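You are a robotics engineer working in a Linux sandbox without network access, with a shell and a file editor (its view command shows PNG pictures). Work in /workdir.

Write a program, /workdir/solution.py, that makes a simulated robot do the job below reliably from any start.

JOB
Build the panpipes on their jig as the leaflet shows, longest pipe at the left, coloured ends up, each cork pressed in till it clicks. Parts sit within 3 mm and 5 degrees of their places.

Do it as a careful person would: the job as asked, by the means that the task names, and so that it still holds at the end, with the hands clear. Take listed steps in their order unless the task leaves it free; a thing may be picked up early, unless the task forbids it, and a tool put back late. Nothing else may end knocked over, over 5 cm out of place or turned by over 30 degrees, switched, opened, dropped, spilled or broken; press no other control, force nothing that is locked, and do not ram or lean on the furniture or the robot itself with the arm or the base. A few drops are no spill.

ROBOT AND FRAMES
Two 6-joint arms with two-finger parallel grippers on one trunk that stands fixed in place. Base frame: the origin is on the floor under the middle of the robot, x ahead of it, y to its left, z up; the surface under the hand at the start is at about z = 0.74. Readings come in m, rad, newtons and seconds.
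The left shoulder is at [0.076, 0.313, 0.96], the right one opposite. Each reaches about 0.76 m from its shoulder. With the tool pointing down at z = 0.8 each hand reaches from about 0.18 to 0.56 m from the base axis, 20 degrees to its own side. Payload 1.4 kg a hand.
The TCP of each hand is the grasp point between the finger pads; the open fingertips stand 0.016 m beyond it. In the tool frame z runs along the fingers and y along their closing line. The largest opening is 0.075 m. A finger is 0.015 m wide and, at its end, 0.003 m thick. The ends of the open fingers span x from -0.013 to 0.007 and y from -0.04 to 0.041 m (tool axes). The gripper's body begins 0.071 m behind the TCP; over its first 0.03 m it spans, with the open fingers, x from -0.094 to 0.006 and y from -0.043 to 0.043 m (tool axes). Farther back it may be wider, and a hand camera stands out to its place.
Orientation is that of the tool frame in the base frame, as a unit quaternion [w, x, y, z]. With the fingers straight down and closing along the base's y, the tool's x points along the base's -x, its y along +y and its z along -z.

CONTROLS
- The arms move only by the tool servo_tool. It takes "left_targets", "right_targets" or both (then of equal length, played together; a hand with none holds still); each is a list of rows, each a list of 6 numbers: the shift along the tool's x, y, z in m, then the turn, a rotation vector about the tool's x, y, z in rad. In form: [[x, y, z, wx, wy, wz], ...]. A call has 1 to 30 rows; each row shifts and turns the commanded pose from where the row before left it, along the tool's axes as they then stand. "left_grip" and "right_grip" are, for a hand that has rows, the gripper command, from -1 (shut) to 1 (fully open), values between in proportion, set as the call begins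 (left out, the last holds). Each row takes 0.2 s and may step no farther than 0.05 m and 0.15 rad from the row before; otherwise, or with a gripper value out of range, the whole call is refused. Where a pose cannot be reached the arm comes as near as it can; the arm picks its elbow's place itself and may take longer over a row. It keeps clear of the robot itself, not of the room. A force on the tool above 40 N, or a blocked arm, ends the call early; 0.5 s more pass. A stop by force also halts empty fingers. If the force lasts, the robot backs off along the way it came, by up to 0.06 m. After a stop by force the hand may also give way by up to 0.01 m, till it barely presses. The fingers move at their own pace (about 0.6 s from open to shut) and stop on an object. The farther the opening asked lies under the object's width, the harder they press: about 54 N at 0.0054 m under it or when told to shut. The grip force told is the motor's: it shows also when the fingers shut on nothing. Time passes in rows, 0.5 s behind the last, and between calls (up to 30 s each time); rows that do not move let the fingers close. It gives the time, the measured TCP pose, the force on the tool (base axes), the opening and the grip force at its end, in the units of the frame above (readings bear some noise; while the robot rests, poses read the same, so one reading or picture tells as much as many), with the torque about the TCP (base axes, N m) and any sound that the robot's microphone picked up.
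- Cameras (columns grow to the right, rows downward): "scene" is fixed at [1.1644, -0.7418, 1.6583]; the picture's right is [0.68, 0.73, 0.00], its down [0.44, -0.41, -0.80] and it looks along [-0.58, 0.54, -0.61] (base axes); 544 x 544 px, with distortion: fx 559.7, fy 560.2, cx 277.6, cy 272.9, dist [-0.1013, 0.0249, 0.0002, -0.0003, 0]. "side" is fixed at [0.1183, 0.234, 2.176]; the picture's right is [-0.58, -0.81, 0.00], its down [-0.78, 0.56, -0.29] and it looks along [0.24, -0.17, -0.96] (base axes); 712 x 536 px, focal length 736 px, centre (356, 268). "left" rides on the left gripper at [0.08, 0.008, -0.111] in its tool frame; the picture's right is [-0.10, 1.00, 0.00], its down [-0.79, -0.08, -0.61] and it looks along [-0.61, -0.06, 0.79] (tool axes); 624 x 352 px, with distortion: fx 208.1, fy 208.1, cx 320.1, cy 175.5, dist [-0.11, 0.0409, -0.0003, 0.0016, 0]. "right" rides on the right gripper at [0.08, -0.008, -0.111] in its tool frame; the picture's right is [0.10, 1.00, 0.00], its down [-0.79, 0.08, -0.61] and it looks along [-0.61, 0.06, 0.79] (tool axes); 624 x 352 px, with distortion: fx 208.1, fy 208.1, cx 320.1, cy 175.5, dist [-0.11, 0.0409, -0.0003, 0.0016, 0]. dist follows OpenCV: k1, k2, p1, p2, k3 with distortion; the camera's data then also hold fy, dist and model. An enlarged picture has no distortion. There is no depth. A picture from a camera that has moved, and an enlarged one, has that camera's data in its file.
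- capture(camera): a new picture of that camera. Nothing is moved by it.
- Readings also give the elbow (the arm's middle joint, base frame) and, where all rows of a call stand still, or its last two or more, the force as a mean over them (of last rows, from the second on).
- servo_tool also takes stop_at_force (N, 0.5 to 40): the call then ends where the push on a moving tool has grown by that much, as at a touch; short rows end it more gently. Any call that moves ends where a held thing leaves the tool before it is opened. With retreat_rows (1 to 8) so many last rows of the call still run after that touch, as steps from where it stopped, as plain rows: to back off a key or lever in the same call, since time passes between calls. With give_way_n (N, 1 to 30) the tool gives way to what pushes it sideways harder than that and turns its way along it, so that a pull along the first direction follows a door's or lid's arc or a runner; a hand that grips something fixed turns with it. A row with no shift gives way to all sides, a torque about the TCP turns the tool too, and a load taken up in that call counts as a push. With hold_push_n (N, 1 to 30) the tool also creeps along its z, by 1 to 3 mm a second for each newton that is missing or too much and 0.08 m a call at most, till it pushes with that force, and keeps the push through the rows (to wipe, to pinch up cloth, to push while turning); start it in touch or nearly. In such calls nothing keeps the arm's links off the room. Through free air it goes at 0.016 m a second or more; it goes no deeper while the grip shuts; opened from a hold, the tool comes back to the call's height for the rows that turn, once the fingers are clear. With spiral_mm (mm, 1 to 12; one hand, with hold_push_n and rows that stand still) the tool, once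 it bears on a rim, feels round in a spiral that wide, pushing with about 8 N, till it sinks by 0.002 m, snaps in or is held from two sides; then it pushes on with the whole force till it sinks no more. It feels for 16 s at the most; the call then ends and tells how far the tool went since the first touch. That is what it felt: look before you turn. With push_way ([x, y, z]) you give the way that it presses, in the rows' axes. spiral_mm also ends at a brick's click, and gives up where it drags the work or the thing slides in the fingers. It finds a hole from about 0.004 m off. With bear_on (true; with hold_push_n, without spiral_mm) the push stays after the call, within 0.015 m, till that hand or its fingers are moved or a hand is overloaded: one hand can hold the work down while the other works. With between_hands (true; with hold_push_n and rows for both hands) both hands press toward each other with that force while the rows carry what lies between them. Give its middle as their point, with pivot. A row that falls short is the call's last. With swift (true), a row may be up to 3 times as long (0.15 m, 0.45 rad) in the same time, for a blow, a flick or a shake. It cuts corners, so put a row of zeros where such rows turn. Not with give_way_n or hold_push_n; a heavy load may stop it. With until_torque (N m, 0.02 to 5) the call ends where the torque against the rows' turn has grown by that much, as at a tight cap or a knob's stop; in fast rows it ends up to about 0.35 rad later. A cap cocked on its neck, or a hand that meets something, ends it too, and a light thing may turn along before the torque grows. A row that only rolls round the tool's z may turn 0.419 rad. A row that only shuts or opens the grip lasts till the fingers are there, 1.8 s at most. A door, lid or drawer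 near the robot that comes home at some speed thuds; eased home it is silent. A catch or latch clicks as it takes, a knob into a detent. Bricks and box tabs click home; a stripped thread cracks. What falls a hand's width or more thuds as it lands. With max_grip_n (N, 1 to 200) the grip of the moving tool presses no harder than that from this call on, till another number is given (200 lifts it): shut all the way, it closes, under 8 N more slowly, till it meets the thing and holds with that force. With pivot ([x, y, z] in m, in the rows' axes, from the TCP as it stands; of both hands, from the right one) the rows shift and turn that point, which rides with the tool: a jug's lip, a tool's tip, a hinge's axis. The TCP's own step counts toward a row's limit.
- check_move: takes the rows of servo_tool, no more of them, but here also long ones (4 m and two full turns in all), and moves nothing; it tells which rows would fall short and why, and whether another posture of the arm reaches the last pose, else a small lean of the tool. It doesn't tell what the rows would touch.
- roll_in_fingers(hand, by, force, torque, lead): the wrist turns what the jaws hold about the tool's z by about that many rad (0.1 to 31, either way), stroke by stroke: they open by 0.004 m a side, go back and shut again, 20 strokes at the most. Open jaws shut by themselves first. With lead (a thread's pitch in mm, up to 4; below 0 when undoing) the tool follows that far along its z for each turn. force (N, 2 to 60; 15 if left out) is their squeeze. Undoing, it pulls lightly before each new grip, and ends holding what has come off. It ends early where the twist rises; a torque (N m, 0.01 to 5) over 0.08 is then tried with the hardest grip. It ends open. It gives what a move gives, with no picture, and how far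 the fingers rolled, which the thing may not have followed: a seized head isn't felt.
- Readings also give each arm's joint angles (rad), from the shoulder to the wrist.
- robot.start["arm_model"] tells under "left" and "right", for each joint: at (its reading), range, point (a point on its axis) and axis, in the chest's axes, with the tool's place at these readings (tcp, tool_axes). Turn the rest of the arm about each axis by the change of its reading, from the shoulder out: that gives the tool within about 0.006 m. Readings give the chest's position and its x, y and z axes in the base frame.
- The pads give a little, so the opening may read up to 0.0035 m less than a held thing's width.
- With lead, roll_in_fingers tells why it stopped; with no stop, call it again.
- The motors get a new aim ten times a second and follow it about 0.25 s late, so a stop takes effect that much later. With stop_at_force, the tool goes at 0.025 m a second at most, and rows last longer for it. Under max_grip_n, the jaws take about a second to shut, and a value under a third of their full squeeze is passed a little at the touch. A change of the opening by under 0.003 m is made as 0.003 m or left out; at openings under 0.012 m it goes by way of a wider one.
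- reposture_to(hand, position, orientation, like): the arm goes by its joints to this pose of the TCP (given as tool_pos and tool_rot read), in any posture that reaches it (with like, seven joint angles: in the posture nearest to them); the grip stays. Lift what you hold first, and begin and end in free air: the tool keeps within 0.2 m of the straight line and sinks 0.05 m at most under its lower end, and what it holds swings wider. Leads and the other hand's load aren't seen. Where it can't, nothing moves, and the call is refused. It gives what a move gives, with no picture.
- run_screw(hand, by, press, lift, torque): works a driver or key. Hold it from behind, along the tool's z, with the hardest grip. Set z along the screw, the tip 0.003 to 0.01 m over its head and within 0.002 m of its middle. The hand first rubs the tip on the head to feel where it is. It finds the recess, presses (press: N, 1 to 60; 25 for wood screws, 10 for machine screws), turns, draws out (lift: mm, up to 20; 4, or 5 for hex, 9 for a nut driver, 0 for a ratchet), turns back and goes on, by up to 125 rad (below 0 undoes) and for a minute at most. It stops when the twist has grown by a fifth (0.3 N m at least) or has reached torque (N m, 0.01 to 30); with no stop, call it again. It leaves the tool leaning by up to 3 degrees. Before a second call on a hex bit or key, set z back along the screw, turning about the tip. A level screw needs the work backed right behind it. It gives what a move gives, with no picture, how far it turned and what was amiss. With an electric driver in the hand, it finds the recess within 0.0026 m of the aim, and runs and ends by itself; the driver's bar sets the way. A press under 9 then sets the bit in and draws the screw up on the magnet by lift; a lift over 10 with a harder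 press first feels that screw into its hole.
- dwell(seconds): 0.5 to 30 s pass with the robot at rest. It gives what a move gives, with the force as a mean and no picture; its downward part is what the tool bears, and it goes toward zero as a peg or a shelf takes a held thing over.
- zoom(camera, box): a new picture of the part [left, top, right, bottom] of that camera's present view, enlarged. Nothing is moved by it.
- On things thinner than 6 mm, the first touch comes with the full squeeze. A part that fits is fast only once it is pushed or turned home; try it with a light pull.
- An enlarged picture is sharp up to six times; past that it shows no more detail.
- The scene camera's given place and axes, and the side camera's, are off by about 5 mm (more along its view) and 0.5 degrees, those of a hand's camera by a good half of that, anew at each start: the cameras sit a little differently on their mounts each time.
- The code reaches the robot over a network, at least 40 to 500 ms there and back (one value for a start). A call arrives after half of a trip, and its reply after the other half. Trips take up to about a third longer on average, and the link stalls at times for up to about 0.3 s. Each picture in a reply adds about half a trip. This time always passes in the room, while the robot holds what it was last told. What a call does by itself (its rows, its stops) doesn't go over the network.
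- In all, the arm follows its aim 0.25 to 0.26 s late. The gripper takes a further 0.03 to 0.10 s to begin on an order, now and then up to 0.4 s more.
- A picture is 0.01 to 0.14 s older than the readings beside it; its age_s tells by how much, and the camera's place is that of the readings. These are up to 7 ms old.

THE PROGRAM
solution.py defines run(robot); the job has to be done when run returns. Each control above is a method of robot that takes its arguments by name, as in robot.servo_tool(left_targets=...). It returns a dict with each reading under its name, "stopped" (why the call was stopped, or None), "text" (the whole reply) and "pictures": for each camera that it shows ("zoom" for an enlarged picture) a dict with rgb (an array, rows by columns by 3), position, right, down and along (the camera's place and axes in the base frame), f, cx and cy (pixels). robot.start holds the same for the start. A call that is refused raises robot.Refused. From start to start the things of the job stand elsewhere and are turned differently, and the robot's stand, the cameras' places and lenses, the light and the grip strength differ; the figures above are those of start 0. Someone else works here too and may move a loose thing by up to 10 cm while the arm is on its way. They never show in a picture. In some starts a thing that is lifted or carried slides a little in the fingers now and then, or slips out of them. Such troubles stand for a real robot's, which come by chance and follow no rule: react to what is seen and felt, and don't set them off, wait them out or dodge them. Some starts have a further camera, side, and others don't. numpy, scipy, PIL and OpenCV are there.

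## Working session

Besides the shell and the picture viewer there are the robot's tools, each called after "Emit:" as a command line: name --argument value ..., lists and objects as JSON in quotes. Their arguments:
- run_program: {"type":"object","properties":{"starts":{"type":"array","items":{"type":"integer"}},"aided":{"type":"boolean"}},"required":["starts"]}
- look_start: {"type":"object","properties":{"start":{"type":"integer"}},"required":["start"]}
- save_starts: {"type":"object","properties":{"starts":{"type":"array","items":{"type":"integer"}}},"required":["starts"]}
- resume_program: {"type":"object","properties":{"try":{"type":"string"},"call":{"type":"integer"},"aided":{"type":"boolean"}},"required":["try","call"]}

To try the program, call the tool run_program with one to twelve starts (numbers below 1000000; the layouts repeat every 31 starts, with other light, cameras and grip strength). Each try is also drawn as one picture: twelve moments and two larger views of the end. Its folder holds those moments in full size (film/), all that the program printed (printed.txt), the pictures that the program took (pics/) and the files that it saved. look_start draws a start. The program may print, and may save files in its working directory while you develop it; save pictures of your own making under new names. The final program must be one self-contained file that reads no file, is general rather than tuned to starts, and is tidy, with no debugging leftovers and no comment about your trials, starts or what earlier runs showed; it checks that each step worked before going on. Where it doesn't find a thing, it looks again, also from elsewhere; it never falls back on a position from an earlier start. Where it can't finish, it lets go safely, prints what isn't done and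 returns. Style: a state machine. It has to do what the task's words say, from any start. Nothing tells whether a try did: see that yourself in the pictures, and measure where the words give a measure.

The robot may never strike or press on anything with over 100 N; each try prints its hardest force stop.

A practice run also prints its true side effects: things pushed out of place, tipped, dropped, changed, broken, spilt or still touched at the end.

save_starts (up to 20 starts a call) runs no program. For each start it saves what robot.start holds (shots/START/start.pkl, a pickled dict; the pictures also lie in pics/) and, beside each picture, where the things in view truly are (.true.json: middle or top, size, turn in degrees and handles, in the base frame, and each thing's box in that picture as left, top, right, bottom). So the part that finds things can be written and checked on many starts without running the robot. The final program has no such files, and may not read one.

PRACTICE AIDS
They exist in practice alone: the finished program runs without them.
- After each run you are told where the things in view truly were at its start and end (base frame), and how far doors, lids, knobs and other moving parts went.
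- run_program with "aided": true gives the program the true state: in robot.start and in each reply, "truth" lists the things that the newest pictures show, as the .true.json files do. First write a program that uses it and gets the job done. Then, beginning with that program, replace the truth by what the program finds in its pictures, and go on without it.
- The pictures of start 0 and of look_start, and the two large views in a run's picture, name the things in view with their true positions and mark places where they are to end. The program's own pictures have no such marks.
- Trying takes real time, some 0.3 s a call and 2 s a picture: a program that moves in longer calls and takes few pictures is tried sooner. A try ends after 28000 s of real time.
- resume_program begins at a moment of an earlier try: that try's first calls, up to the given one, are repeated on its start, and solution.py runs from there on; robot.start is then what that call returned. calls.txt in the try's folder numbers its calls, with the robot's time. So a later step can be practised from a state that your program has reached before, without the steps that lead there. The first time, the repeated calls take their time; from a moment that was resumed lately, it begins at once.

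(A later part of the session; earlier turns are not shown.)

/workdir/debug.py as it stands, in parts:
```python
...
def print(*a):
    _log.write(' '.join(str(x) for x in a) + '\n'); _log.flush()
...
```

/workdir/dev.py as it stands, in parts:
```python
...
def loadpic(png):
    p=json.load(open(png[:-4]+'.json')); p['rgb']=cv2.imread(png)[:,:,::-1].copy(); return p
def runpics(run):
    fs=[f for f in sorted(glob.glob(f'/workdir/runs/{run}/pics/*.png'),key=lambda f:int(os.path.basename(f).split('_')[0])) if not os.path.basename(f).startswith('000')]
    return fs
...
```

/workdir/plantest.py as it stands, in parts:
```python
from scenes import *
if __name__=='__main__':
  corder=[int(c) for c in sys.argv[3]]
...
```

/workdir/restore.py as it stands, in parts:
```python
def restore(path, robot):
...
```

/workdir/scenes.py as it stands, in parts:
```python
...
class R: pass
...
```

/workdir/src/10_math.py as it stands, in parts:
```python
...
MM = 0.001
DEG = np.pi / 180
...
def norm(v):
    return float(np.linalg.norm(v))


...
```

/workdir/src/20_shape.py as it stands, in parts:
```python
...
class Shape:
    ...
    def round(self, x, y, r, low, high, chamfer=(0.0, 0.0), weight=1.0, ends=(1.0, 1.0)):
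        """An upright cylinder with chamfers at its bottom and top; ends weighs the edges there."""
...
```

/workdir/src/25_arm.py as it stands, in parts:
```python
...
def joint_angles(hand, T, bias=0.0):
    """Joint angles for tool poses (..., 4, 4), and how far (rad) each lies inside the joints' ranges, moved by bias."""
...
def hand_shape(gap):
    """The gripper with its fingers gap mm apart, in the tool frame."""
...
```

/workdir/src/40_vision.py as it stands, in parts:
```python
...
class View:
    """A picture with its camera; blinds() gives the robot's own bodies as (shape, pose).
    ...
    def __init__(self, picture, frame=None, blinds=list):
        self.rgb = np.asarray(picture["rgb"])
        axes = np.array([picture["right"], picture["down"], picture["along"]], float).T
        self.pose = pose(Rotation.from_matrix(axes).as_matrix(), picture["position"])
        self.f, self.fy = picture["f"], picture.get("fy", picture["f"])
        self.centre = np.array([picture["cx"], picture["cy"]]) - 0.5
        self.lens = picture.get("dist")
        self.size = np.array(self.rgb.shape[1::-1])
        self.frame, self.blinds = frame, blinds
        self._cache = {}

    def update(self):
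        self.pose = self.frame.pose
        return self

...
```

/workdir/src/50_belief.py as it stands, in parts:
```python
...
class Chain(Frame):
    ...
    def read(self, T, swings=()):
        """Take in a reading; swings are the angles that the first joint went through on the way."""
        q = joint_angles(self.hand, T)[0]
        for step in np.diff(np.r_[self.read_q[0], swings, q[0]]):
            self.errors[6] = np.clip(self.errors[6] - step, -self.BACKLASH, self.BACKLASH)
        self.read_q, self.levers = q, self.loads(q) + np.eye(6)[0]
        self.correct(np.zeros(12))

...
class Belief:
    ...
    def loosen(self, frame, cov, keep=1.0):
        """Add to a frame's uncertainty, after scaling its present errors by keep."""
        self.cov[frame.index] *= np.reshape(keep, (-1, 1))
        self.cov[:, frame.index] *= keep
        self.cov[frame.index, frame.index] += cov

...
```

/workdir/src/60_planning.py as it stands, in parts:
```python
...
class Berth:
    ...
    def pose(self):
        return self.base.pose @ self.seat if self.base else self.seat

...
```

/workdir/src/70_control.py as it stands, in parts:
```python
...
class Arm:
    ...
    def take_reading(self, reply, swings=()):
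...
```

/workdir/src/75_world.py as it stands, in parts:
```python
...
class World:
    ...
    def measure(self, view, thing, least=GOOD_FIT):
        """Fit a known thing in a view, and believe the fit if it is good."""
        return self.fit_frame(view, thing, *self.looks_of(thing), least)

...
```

View /workdir/v/ov.png

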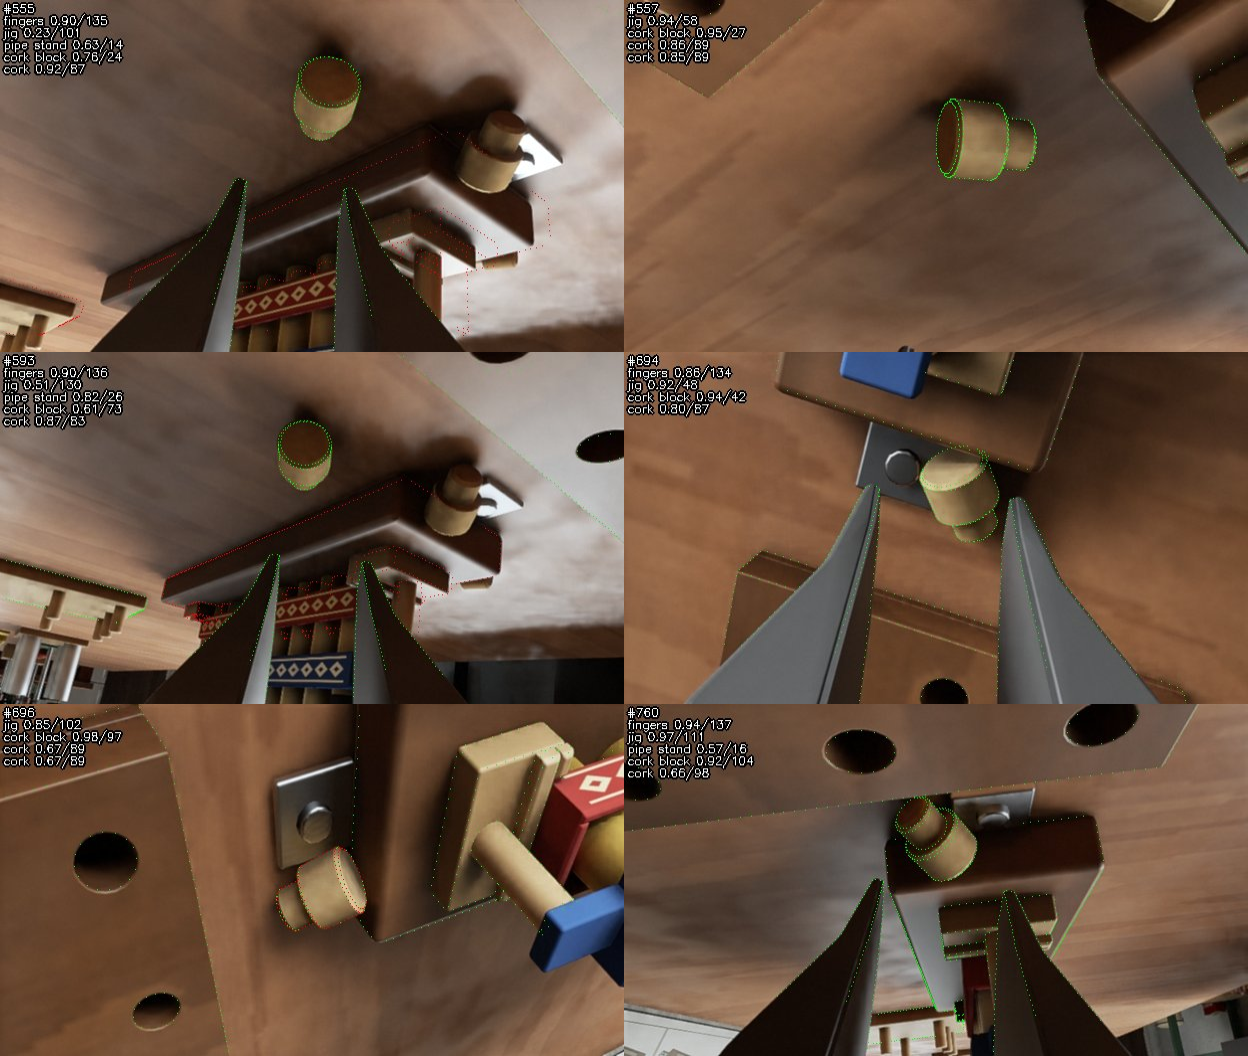

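```bash
cd /workdir && cat > t.py <<'EOF'
from scenes import *
import re
for run in ('023_start20','023_start0','023_start23','023_start9','022_start1'):
    log=pickle.load(open(f'runs/{run}/log.pkl','rb'))
    txt=open(f'runs/{run}/log.txt').read()
    seen=set()
    for m in re.finditer(r'#(\d+) (jig|cork block|pipe stand) ([\d.]+)/(\d+) (BAD )?\[([^\]]*)\]',txt):
        n=int(m.group(1)); share=float(m.group(3)); cnt=int(m.group(4)); st=np.array(m.group(6).split(),float)
        if n in seen or cnt<45 or n<12: continue
        seen.add(n)
        if share<0.56 or norm(st[:3])>6.5:
            zoom=json.load(open(glob.glob(f'runs/{run}/pics/*{n - (401 if run[:3]=="022" else 0):03d}_*.json')[0])) if 0 else None
            es=[e for e in log if e['n']<n]; e=es[-1]
            q=joint_angles(e['hand'],e['read'])[0]
            print(run[3:],n,m.group(2)[:5],share,cnt,np.round(st,1),e['hand'][0],e['state'],np.round(q/DEG),'lag',np.round((joint_angles(e['hand'],e['aim'])[0]-q)/DEG,1))
EOF
export OMP_NUM_THREADS=1; python3 t.py | cut -c1-190 | head -60
```

```text
_start20 13 jig 0.97 82 [ 2.9 -0.2  5.9 -0.4 -0.5  0.2] l search [-30.   8. 127.  47.  13.   4.] lag [ 0.1 -0.   0.2 -0.3  0.1  0.2]
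_start20 14 cork  0.91 367 [  4.8 -11.1  -1.6  -0.5   0.1   0. ] l search [-30.   8. 127.  47.  13.   4.] lag [ 0.1 -0.   0.2 -0.3  0.1  0.2]
_start20 33 jig 0.88 398 [ 5.9  4.1 -0.6  0.4 -0.7  0.1] l carry [-28.   3. 144. -13. -10.   1.] lag [-0.2  0.1 -0.4  0.3  0.3 -0.3]
_start20 34 jig 0.82 484 [ 1.1 -6.3  6.3 -1.5 -0.1 -0.6] l carry [-28.   3. 144. -13. -10.   1.] lag [-0.2  0.1 -0.4  0.3  0.3 -0.3]
_start20 122 jig 0.44 216 [ 2.8  7.4  4.   2.1 -0.5 -0.4] r carry [ 69.  31. 121. -32. -47. -14.] lag [ 0.1  0.4 -0.1 -0.7 -0.5  0. ]
_start20 555 jig 0.23 101 [ 2.6 -1.2 -3.5  0.1 -0.7 -0.1] r approach [  20.   76.   22.   82.   28. -106.] lag [-0.2 -1.2  2.3  2.3 -0.  -0.2]
_start20 559 cork  0.36 115 [ 0.4 -1.8  0.8 -0.3  0.1  0.4] r approach [ 13.  54.  65.  50. -29.  84.] lag [-0.2 -0.2  0.8 -0.9 -0.3  0.1]
_start20 563 cork  0.33 90 [ 0.1 -0.4  0.8 -0.1  0.1 -0.2] r approach [ 12.  61.  56.  55. -30.  91.] lag [-0.2 -0.   0.6 -0.6 -0.2 -0. ]
_start20 593 jig 0.51 130 [ 7.9  2.2 -0.5  0.3 -0.9 -1.3] r approach [  16.   67.   42.   75.   38. -109.] lag [-0.1 -0.5  1.1 -0.7 -0.2 -0.2]
_start20 636 cork  0.31 64 [-2.6 -3.6  0.7 -0.5  0.3  0.1] r approach [12. 61. 50. 50. -5. 24.] lag [-0.1 -0.5  1.4 -1.1 -0.3 -0. ]
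_start20 876 jig 0.34 77 [ 0.9 -4.5  0.9 -0.6 -0.  -0.4] r press [ 38.  52.  46.  75. -15.  89.] lag [ 0.  -0.3  0.7 -0.7 -0.5  0.1]
_start0 1007 pipe  0.13 50 [ 0.1  1.   0.7  0.1 -0.1  0.2] l search [-11.  18. 117.  29.  36. -63.] lag [-0.1 -0.2  0.6 -0.6  0.1  0.2]
_start23 16 cork  0.94 176 [-3.3 -1.7 -7.1  0.1  1.2 -0.3] r search [ 40.  16. 115.  58. -19.  41.] lag [-0.1  0.3 -0.  -0.2 -0.1  0.3]
_start23 19 jig 0.88 359 [-0.2 -3.6  6.7 -0.8 -0.4 -0.1] l search [-49.  35.  84.  60.  -3.  -5.] lag [ 0.1 -0.   0.2 -0.2  0.1  0. ]
_start23 86 jig 0.87 253 [ 5.9  1.7 11.3  1.2 -1.6 -0. ] r carry [ 15.  54.  65.  49.  57. -70.] lag [-0.   0.3 -0.3  0.4  0.2 -0.5]
_start9 18 jig 0.87 289 [ 6.5 -3.3 -0.6  0.   0.5  0.1] l approach [-17.  20. 125.  30.  15. -60.] lag [ 0.   0.  -0.1  0.1  0.1 -0.3]
_start9 32 jig 0.91 285 [ 5.  -1.6  7.1 -0.6 -0.7 -0.4] r carry [ 65.  50.  84.  -5. -44.   5.] lag [-0.1  0.2 -0.3  0.5 -0.   0.1]
_start9 33 jig 0.9 495 [-3.3 -1.2 -9.4 -0.6  0.4 -0.8] r carry [ 65.  50.  84.  -5. -44.   5.] lag [-0.1  0.2 -0.3  0.5 -0.   0.1]
```

```bash
cd /workdir && ls runs/023_start20/pics | sed -n '100,104p'; cat > t.py <<'EOF'
from scenes import *
def study(run,n,what='jig',sd=(0.3,0.5,0.7,2,1.5,1.5)):
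    cks=sorted(int(f[-8:-4]) for f in glob.glob(f'runs/{run}/ck*.pkl')); ck=max(c for c in cks if c<n)
    job=restore(f'/workdir/runs/{run}/ck{ck:04d}.pkl',R()); w=job.world
    log=pickle.load(open(f'runs/{run}/log.pkl','rb'))
    for e in log:
        if ck<e['n']<n:
            arm=w.left if e['hand']=='left' else w.right
            q=Rotation.from_matrix(e['read'][:3,:3]).as_quat()
            arm.take_reading({f"{arm.hand}_tool_rot":[q[3],*q[:3]],f"{arm.hand}_tool_pos":e['read'][:3,3],f"{arm.hand}_finger_gap":e['gap']*MM})
    zooms=[int(l.split()[0]) for l in open(f'runs/{run}/calls.txt') if 'zoom' in l]
    p=loadpic(runpics(run)[zooms.index(n)])
    arm=min(w.arms,key=lambda a:norm(a.camera.pose[:3,3]-p['position']))
    view=View(p,arm.camera,lambda:[(hand_shape(arm.gap),arm.pose)]).update()
    q0=arm.chain.q.copy(); print(run,n,arm.hand,'q',np.round(q0/DEG),'load',arm.chain.levers,'\n  errors',arm.chain.errors/DEG)
    w.belief.loosen(arm.chain,np.diag(np.r_[sd,np.zeros(6)]*DEG)**2)
    for _ in range(2):
        for t in (w.jig,w.block,w.stand):
            f=w.measure(view,t); print('  ',t.name,round(f.share,2),round(f.seen),end='')
    print('\n   dq',(arm.chain.q-q0)/DEG)
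if __name__=='__main__':
  for n in (555,559,593,636,876,122): study('023_start20',n)
  study('023_start23',86)
EOF
export OMP_NUM_THREADS=1; python3 t.py; sed -n 1,60p kinfit.py
```

```text
149_zoom.png
151_zoom.json
151_zoom.png
152_zoom.json
152_zoom.png
023_start20 555 right q [  18.   77.   22.   87.   29. -110.] load [ 1.    13.625  5.346  0.168 -0.334  0.   ] 
  errors [-2.528  0.189 -0.775  5.551  0.348 -3.964  0.13   0.067  0.044  0.257 -0.3    0.   ]
   jig 0.42 136   cork block 0.75 24   pipe stand 0.71 11   jig 0.42 161   cork block 0.75 24   pipe stand 0.71 11
   dq [ 0.022  0.054  0.048 -0.078  0.001 -0.244]
023_start20 559 right q [ 10.  56.  64.  56. -29.  80.] load [ 1.    12.51   5.579  0.496  0.342  0.   ] 
  errors [-2.533  0.218 -0.763  5.677  0.358 -3.98   0.13   0.068  0.032  0.186 -0.395  0.   ]
   jig 0.0 0   cork block 0.98 121   pipe stand 0.0 0   jig 0.0 0   cork block 0.98 121   pipe stand 0.0 0
   dq [ 0.184 -0.711  1.139  0.155  0.448  0.723]
023_start20 593 right q [  14.   68.   42.   80.   38. -113.] load [ 1.    13.126  5.27   0.057 -0.43  -0.   ] 
  errors [-2.442  0.28  -0.849  5.709  0.298 -3.995  0.13   0.067  0.034  0.153 -0.226  0.   ]
   jig 0.53 155   cork block 0.73 67   pipe stand 0.89 25   jig 0.78 91   cork block 0.77 66   pipe stand 0.86 25
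   dq [ 0.385 -0.711  1.614  0.364  0.047 -0.343]
023_start20 636 right q [ 9. 63. 49. 56. -5. 20.] load [ 1.    13.455  5.981  0.779  0.062  0.   ] 
  errors [-2.358  0.463 -1.137  6.159  0.251 -3.972  0.13   0.067  0.025 -0.085 -0.268 -0.   ]
   jig 0.0 0   cork block 0.99 117   pipe stand 0.0 0   jig 0.0 0   cork block 0.99 117   pipe stand 0.0 0
   dq [0.115 0.005 0.258 1.288 1.006 0.234]
023_start20 876 right q [ 36.  53.  45.  81. -15.  86.] load [ 1.    12.259  5.573  0.403  0.179  0.   ] 
  errors [-2.444  0.329 -0.965  5.847  0.313 -3.885 -0.13   0.067  0.044  0.006 -0.113 -0.   ]
   jig 0.72 52   cork block 0.78 161   pipe stand 0.0 0   jig 0.81 58   cork block 0.81 163   pipe stand 0.0 0
   dq [ 0.192 -0.175  0.097  0.491  1.259  0.904]
023_start20 122 right q [ 66.  32. 121. -29. -46. -17.] load [ 1.     9.505  5.08   1.486  0.265 -0.   ] 
  errors [-2.864 -0.19  -1.317  6.986  0.555 -3.504 -0.13   0.05   0.315 -2.575  0.381  0.   ]
   jig 0.76 202   cork block 0.0 0   pipe stand 0.0 0   jig 0.92 187   cork block 0.0 0   pipe stand 0.0 0
   dq [-0.169  0.859 -0.494  1.635 -0.412 -0.899]
023_start23 86 right q [ 15.  54.  64.  47.  58. -67.] load [ 1.    12.492  5.561  0.476 -0.583 -0.   ] 
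  errors [-0.091  0.951  0.392 -2.212  0.699  3.11  -0.13  -0.119 -0.254  0.397 -0.592  0.   ]
   jig 0.88 256   cork block 0.0 0   pipe stand 0.87 137   jig 0.9 285   cork block 0.0 0   pipe stand 0.87 137
   dq [ 0.293  0.758  0.197  0.093 -0.846  0.795]
from ba import *
data=pickle.load(open('v/d2.pkl','rb'))
J0=flat_pose(0.456,0.084,0.74,0)
def feats(h,q,dq):
    fr=link_poses(h,q); tool=fr[-1]; cols={}
    masses=[(1,[0,0,0.13],1.4),(2,[0.12,0,0.05],1.0),(3,[0.07,0,0.04],0.45),(4,[0.03,0,0],0.4),(5,[0.08,0,0],0.75)]
    for j in range(6):
        A=adjoint(inv(tool)@fr[j]); ax=A[:,3:]@JOINT_AXES[j]
        cols[f'off{j}']=(ax,1.5*DEG)
        tq=sum(np.cross(apply(fr[i],c)-fr[j][:3,3],[0,0,-9.81*m]) for i,c,m in masses if i>=j)
        tl=fr[j][:3,:3].T@tq; tau=tl@JOINT_AXES[j]
        if j>0: cols[f'grav{j}']=(ax*tau,0.3*DEG if j<3 else 1*DEG)
        if j>0: cols[f'gsgn{j}']=(ax*np.tanh(tau/0.05),0.3*DEG)
        cols[f'gain{j}']=(ax*q[j],0.5*DEG)
        cols[f'sin{j}']=(ax*np.sin(2*q[j]),0.2*DEG); cols[f'cos{j}']=(ax*np.cos(2*q[j]),0.2*DEG)
        cols[f'back{j}']=(ax*np.sign(dq[j]),0.3*DEG)
        for k in range(6): cols[f'geo{j}_{k}']=(A[:,k],1*MM if k<3 else 0.3*DEG)
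        cols[f'flex{j}']=(A[:,3:]@(tl-tau*JOINT_AXES[j]),0.2*DEG)
    for k in range(6): cols[f'eye{k}']=(adjoint(shift([0.08,0,-0.111]))[:,k],4*MM if k<3 else 1*DEG)
    A=adjoint(inv(tool)@J0)
    for k,sd in ((0,5*MM),(1,5*MM),(2,1*MM),(5,0.5*DEG)): cols[f'jig{k}']=(A[:,k],sd)
    return cols
def go(groups,show=False):
  out=[]
  for run in ('007_start31','007_start0','007_start62'):
    for h in HANDS:
        D=[d for d in data if d['run']==run and d['log']['cam']==h]
        if len(D)<20: continue
        prev=None; rows=[]
        for d in D:
            q=joint_angles(h,d['tool'])[0]; dq=q-prev if prev is not None else 0*q; prev=q
            if d['share']<0.75: continue
            c={k:v for k,v in feats(h,q,dq).items() if k.rstrip('0123456789_') in groups}
            e=to_step(inv(d['tool'])@J0@inv(d['T'])@d['tool'])
            C=carry_spread(np.linalg.inv(d['info']),inv(d['tool'])@d['T'])*0.3+spread(0.3,0.07)
            rows.append((np.array([v[0] for v in c.values()]).T,e,np.linalg.inv(C),d))
        sd=np.array([v[1] for v in c.values()]); H=np.diag(sd**-2.)+sum(A.T@W@A for A,e,W,d in rows); b=sum(A.T@W@e for A,e,W,d in rows)
        x=np.linalg.solve(H,b)
        # leave-one-out residuals, at the jig
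        res=np.array([adjoint(inv(d['T']@shift([0,0,0.04]))@d['tool'])@(e-A@np.linalg.solve(H-A.T@W@A,b-A.T@W@e)) for A,e,W,d in rows])/U
        print('  ',run,h,len(rows),'LOO rms',np.sqrt((res**2).mean(0)).round(2))
        if show: print('     ',' '.join(f'{k}={xx/(MM if (k[:3] in("eye","jig","geo") and int(k[-1])<3) else DEG):.2f}' for k,xx in zip(c,x) if k[:3]!='geo'))
for g,sh in ((['off','eye','jig'],1),(['off','eye','jig','grav'],0),(['off','eye','jig','back'],0),(['off','eye','jig','gain'],0),(['off','eye','jig','geo'],0),(['off','eye','jig','grav','back'],1),(['off','eye','jig','grav','back','gsgn','flex'],1),(['off','eye','jig','grav','back','gsgn','flex','gain','sin','cos','geo'],0)):
    print(g); go(g,sh)
```

```bash
cd /workdir && cat > t2.py <<'EOF'
from t import *
log=pickle.load(open('runs/023_start20/log.pkl','rb'))
for e in log:
    if 549<e['n']<560 or 589<e['n']<595:
        q=joint_angles(e['hand'],e['read'])[0]
        print(e['n'],e['hand'][0],e['rows'],e['state'],np.round(q/DEG,1),np.round(np.array(e['joints'])/DEG,1),'lag',np.round((joint_angles(e['hand'],e['aim'])[0]-q)/DEG,1),'lead',np.round(e['lead']/DEG,1),'F',e['force'],e['torque'])
study('023_start20',555,sd=(1,1.5,2,4,3,3))
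EOF
export OMP_NUM_THREADS=1; python3 t2.py | cut -c1-250; python3 - <<'EOF'
import pickle,numpy as np
s=pickle.load(open('/workdir/shots/0/start.pkl','rb'))
for j in s['arm_model']['right']['joints'] if 'joints' in s['arm_model']['right'] else s['arm_model']['right']: print(j)
EOF
```

```text
550 r 9 release [ 39.9  46.4  43.2  60.7  18.4 -33.1] [ 39.9  46.3   0.   43.4  60.6  71.6 -33. ] lag [ 0.  -0.2  1.  -0.7 -0.1  0.1] lead [-0.  -0.4  0.7 -0.5 -0.2 -0.1] F [-3.1 -2.5 -1. ] [-0.01  0.01  0.03]
553 l 24 approach [ 35.5 -12.7 103.9  75.7  -3.4   5.7] [-35.6 -12.7   0.  103.9  75.7  86.6  -5.8] lag [-0.2  0.3 -0.8  0.7  0.  -0. ] lead [ 0.1  0.2 -0.9  0.6 -0.1  0.1] F [1.9 0.5 2.1] [ 0.06 -0.01  0.  ]
554 r 14 approach [  20.    76.4   22.1   81.8   28.2 -105.7] [  20.    76.1    0.    22.6   81.5   61.9 -105.6] lag [-0.2 -1.2  2.3  2.3 -0.  -0.2] lead [-0.  -0.3  0.9 -0.6 -0.2 -0. ] F [ 2.4  0.6 -2.1] [ 0.15 -0.42 -0.01]
556 r 18 recover [ 15.6  40.5  87.6  21.4  28.1 -20.6] [ 15.7  40.5   0.   87.7  21.4  61.9 -20.6] lag [-0.  -0.4  0.8 -1.  -0.2  0.2] lead [-0.2 -0.9  1.9  1.4 -0.1 -0.1] F [ 3.5  0.7 -0.6] [-0.02  0.02  0.03]
558 r 26 approach [ 12.6  54.5  64.8  50.2 -29.5  83.6] [ 12.6  54.5   0.   64.7  50.3 119.5  83.6] lag [-0.2 -0.2  0.8 -0.9 -0.3  0.1] lead [-0.1 -0.6  1.2 -0.2 -0.1 -0. ] F [-4.6 -1.2 -0.2] [ 0.03  0.01 -0.01]
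590 l 24 approach [ 35.6 -12.4 103.4  76.2  -3.6   6.4] [-35.6 -12.4   0.  103.4  76.2  86.5  -6.4] lag [-0.3  0.3 -0.5  0.5  0.1 -0.4] lead [ 0.1  0.3 -1.   0.9  0.  -0. ] F [-1.3 -1.2 -1.4] [ 0.01  0.03 -0.05]
591 r 23 approach [18.9 57.7 52.6 63.6 47.3 -1.2] [18.9 57.8  0.  52.4 63.8 42.7 -1.3] lag [-0.1 -0.5  1.3 -0.9 -0.2 -0.3] lead [-0.1 -0.5  0.9 -0.5  0.1 -0.2] F [-8.9 -1.6  0.7] [ 0.04 -0.05  0.  ]
592 r 23 approach [  16.1   67.2   42.2   74.6   37.6 -109.1] [  16.1   67.3    0.    42.1   74.7   52.3 -109.2] lag [-0.1 -0.5  1.1 -0.7 -0.2 -0.2] lead [-0.1 -0.5  0.9 -0.5  0.1 -0.2] F [-4.3 -0.8 -0.1] [ 0.   -0.02  0.  ]
594 r 16 recover [ 16.9  47.8  77.3  35.8  19.1 -17.5] [ 16.9  47.6   0.   77.6  35.7  70.8 -17.4] lag [-0.1 -0.5  1.  -0.9 -0.2  0.3] lead [-0.1 -0.5  1.1 -0.6  0.  -0.2] F [ 4.9  1.9 -1.2] [0.01 0.08 0.05]
023_start20 555 right q [  18.   77.   22.   87.   29. -110.] load [ 1.    13.625  5.346  0.168 -0.334  0.   ] 
  errors [-2.528  0.189 -0.775  5.551  0.348 -3.964  0.13   0.067  0.044  0.257 -0.3    0.   ]
   jig 0.46 170   cork block 0.17 106   pipe stand 0.73 19   jig 0.34 56   cork block 0.0 0   pipe stand 0.68 23
   dq [-0.642 -2.013 -1.854  0.677  1.821  3.293]
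at
range
point
axis
slides
tcp
tool_axes
```

```bash
cd /workdir && ls && wc -l src/* && cat build.sh && cat src/10_math* src/25_arm*
```

```text
__pycache__
ba.py
build.sh
debug.py
dev.py
e1.py
ed.py
jigm.py
kin.py
kinfit.py
mont.py
objm.py
old
ortho.py
ov.py
pics
plantest.py
restore.py
runs
scenes.py
shots
solution.py
src
start0
t.py
t2.py
v
   115 src/10_math.py
   165 src/20_shape.py
   107 src/25_arm.py
   113 src/30_things.py
   305 src/40_vision.py
   128 src/50_belief.py
   243 src/60_planning.py
   196 src/70_control.py
   195 src/75_world.py
    92 src/78_moves.py
   421 src/80_job.py
     8 src/90_run.py
  2088 total
#!/bin/bash
# usage: build.sh            -> final program
#        build.sh dev [line] -> with hooks, and an extra line such as STOP=... or RESUME=...
cd /workdir; cat src/[0-9]*.py > solution.py
if [ "$1" = dev ]; then sed -e '/^RESTORE$/{r restore.py' -e 'd}' debug.py >> solution.py; echo "$2" >> solution.py; fi
python3 -m py_compile solution.py && python3 -m pyflakes solution.py 2>/dev/null
true
import collections
import contextlib
import copy
import functools
import itertools

import cv2
import numpy as np
from scipy import linalg, ndimage
from scipy.spatial import ConvexHull
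from scipy.spatial.transform import Rotation

MM = 0.001
DEG = np.pi / 180
EX, EY, EZ = np.eye(3)
RANDOM = np.random.default_rng(0)


# ---------------------------------------------------------------- rigid motions

def unit(v):
    v = np.asarray(v, float)
    return v / np.maximum(np.linalg.norm(v, axis=-1, keepdims=True), 1e-12)


def norm(v):
    return float(np.linalg.norm(v))


def rot(vector):
    return cv2.Rodrigues(np.asarray(vector, float))[0]


def rot_vector(R):
    return Rotation.from_matrix(R).as_rotvec()


def rot_between(a, b):
    """The shortest rotation that takes direction a to direction b."""
    axis = np.cross(a, b)
    return rot(unit(axis) * np.arctan2(norm(axis), np.dot(a, b)))


def pose(R=np.eye(3), p=(0, 0, 0)):
    T = np.eye(4)
    T[:3, :3], T[:3, 3] = R, p
    return T


def spins(axis, angles):
    """Poses (..., 4, 4) that turn about one axis by each of the angles."""
    K, angles = np.zeros((4, 4)), np.asarray(angles, float)[..., None, None]
    K[:3, :3] = np.cross(np.eye(3), axis)
    return np.eye(4) + np.sin(angles) * K + (1 - np.cos(angles)) * (K @ K)


def flat_pose(x, y, z, yaw):
    return pose(rot(EZ * yaw), (x, y, z))


def shift(v):
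    return pose(p=v)


def raised(T, height):
    return shift(EZ * height) @ T


def inv(T):
    return pose(T[:3, :3].T, -T[:3, :3].T @ T[:3, 3])


def apply(T, points):
    """Points moved by a pose; with a stack of poses, one set of points for each."""
    if T.ndim > 2:
        return points @ np.swapaxes(T[..., :3, :3], -1, -2) + T[..., None, :3, 3]
    return np.asarray(points, float) @ T[:3, :3].T + T[:3, 3]


def to_pose(step):
    """Pose of a six-vector: shift, then rotation vector."""
    return pose(rot(step[3:]), step[:3])


def to_step(T):
    return np.r_[T[:3, 3], rot_vector(T[:3, :3])]


def blend(A, B, share):
    """The pose that lies this share of the straight way from A to B."""
    return pose(A[:3, :3] @ rot(share * rot_vector(A[:3, :3].T @ B[:3, :3])), A[:3, 3] + share * (B[:3, 3] - A[:3, 3]))


def adjoint(T):
    """Maps a small step from the frame T into the frame in which T is given."""
    R, p = T[:3, :3], T[:3, 3]
    return np.block([[R, np.cross(p, R.T).T], [np.zeros((3, 3)), R]])


def spread(shifts, turns):
    """Covariance of a step, from standard deviations in mm and degrees."""
    return np.diag(np.r_[np.ones(3) * shifts * MM, np.ones(3) * turns * DEG] ** 2)


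def carry_spread(cov, T):
    A = adjoint(T)
    return A @ cov @ A.T


def yaw_of(v):
    return float(np.arctan2(v[1], v[0]))


def angle_between(a, b):
    return float(np.arctan2(norm(np.cross(a, b)), np.dot(a, b)))


# ---------------------------------------------------------------- the arms' geometry

HANDS = ("left", "right")
SIDE = {"left": 1, "right": -1}
UPPER_ARM, FOREARM, WRIST_LINK, SHOULDER_STEP = 0.264, np.array([0.245, 0, 0.06]), 0.074, 0.02
WRIST_TO_TCP = np.array([0.044, 0, 0.1663])
TOOL_AHEAD = np.array([[0, 0, 1.0], [0, 1, 0], [-1, 0, 0]])
TOOL_DOWN = np.diag([-1.0, 1, -1])
JOINT_LOW = np.array([-1.7, -0.9, 0.30, -1.535, -1.535, -2.059])
JOINT_HIGH = np.array([1.7, 2.059, 2.85, 1.535, 1.535, 2.059])
JOINT_AXES = np.array([EZ, EY, EY, EY, EZ, EX])


def arm_base(hand):
    return np.array([0.06, 0.3 * SIDE[hand], 0.96])


def link_poses(hand, q):
    """The frames of the six joints and of the tool, for joint angles (..., 6) in this file's own signs."""
    offsets = (arm_base(hand), EX * SHOULDER_STEP, EZ * UPPER_ARM, FOREARM, EX * WRIST_LINK, np.zeros(3))
    angles = np.moveaxis(q - np.array([0, 0, np.pi / 2, 0, 0, 0]), -1, 0)
    T, frames = np.eye(4), []
    for offset, axis, angle in zip(offsets, JOINT_AXES, angles):
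        T = T @ shift(offset) @ spins(axis, angle)
        frames.append(T)
    return frames + [T @ pose(TOOL_AHEAD, TOOL_AHEAD @ WRIST_TO_TCP)]


def joint_angles(hand, T, bias=0.0):
    """Joint angles for tool poses (..., 4, 4), and how far (rad) each lies inside the joints' ranges, moved by bias."""
    R = T[..., :3, :3]
    wrist = T[..., :3, 3] - R @ WRIST_TO_TCP - arm_base(hand)
    swing = np.arctan2(wrist[..., 1], wrist[..., 0])
    M = R @ TOOL_AHEAD.T
    c, s = np.cos(swing)[..., None], np.sin(swing)[..., None]
    out, across = c * M[..., 0, :] + s * M[..., 1, :], c * M[..., 1, :] - s * M[..., 0, :]
    pitch = np.arctan2(-M[..., 2, 0], out[..., 0])
    r = np.hypot(wrist[..., 0], wrist[..., 1]) - SHOULDER_STEP - WRIST_LINK * np.cos(pitch)
    z = wrist[..., 2] + WRIST_LINK * np.sin(pitch)
    forearm = norm(FOREARM)
    cosine = (r * r + z * z - UPPER_ARM ** 2 - forearm ** 2) / (2 * UPPER_ARM * forearm)
    bend = np.arccos(np.clip(cosine, -1, 1))
    shoulder = np.arctan2(r, z) - np.arctan2(forearm * np.sin(bend), UPPER_ARM + forearm * np.cos(bend))
    elbow = bend + np.arctan2(FOREARM[2], FOREARM[0])
    q = np.stack([swing, shoulder, elbow, pitch - shoulder - elbow + np.pi / 2,
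                  np.arcsin(np.clip(across[..., 0], -1, 1)), np.arctan2(-across[..., 2], across[..., 1])], -1)
    room = np.minimum(q - bias - JOINT_LOW, JOINT_HIGH + bias - q) * [1, 1, 0.6, 1, 1, 1]
    return q, room.min(-1) - 5 * np.maximum(cosine - 1, 0)


def point_slopes(frames, point):
    """How a point (..., 3) that rides on the tool moves with each joint: (..., 6, 3)."""
    return np.stack([np.cross(F[..., :3, :3] @ axis, point - F[..., :3, 3]) for F, axis in zip(frames, JOINT_AXES)], -2)


def tool_rotation(heading, tilt=0.0, lean=0.0):
    """Fingers down, the camera looking along heading; tilt swings the fingers that way, lean sideways."""
    return rot(EZ * heading) @ rot(EX * lean) @ rot(-EY * tilt) @ TOOL_DOWN


TIP, FINGER_FRONT, FINGER_BACK = 16.0, 6.5, -5.8
# Cuts through a finger: z, how far back it reaches in x, and its inner and outer face in y.
FINGER_CUTS = ((TIP, FINGER_BACK, 0.0, 2.9), (-10.9, -31.3, 0.9, 7.6), (-34.0, -56.0, 2.9, 17.2), (-59.0, -92.0, 4.0, 28.0))


@functools.lru_cache(maxsize=64)
def hand_shape(gap):
    """The gripper with its fingers gap mm apart, in the tool frame."""
    s = Shape(1.5)
    slope = unit([-1, 0, 1])
    for e in (-1, 1):
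        cuts = [np.array([(x, e * (gap / 2 + y), z) for x in (FINGER_FRONT, back) for y in (inner, outer)])
                for z, back, inner, outer in FINGER_CUTS]
        for near, far in zip(cuts, cuts[1:]):
            s.hull(np.vstack([near, far]))
        for near, far in zip(cuts[:2], cuts[1:3]):
            s.line(near[1], far[1], EX, unit([0, e, 0.3]))
            s.line(near[0], far[0], EX, -e * EY, weight=0.3)
            s.line(near[2], far[2], -e * EY, slope, weight=0.6)
        s.line(cuts[0][0], cuts[0][1], EX, EZ, weight=4)
        s.line(cuts[0][0], cuts[0][2], -e * EY, EZ)
        heights, backs, inners, outers = np.array(FINGER_CUTS[::-1]).T
        for z in (14.4, 11, 7, 2, -4, -11, -20, -31, -46):
            back, inner, outer = (np.interp(z, heights, v) for v in (backs, inners, outers))
            r, y = (outer - inner) / 2, e * (gap / 2 + (inner + outer) / 2)
            s.fill((back + 1.2 * r, y, z), (FINGER_FRONT - r, y, z), r, 2.3 * r)
        s.fill((-82, e * (gap / 2 + 18), -60), (-4, e * (gap / 2 + 18), -60), 12, 20)
    s.box((-94, -46, -100), (6, 46, -62), weight=0).fill((-79, -31, -80), (-9, 31, -80), 18, 31)
    s.round(-44, 0, 32, -200, -100, weight=0).fill((-44, 0, -120), (-44, 0, -180), 35, 30)
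    return s


def make_links():
    """Rough bodies of the upper arm, the forearm and the wrist, by the number of their joint."""
    upper = Shape().box((-35, -42, -30), (35, 42, 295), weight=0).fill((0, 0, 60), (0, 0, 264), 48, 52)
    fore = Shape().box((-30, -40, 15), (275, 40, 92), weight=0).fill((20, 0, 52), (245, 0, 52), 46, 45)
    wrist = Shape().box((-32, -40, -32), (108, 40, 92), weight=0).fill((0, 0, 5), (74, 0, 55), 44, 74)
    return {1: upper, 2: fore, 3: wrist}


LINKS = make_links()
CAMERA_STALK = Shape().box((-15, -14, -128), (96, 14, -100), weight=0)
CAMERA_STALK.fill((0, 0, -116), (60, 0, -116), 10, 15).fill((82, -6, -114), (82, 6, -114), 18, 12)
HAND_BULK = Shape().box((-94, -66, -200), (8, 66, -45), weight=0).box((-50, -48, -45), (8, 48, TIP), weight=0)
TRUNK = Shape().box((-150, -420, 700), (175, 420, 870), weight=0).round(0, 0, 45, 870, 2000, weight=0)
```

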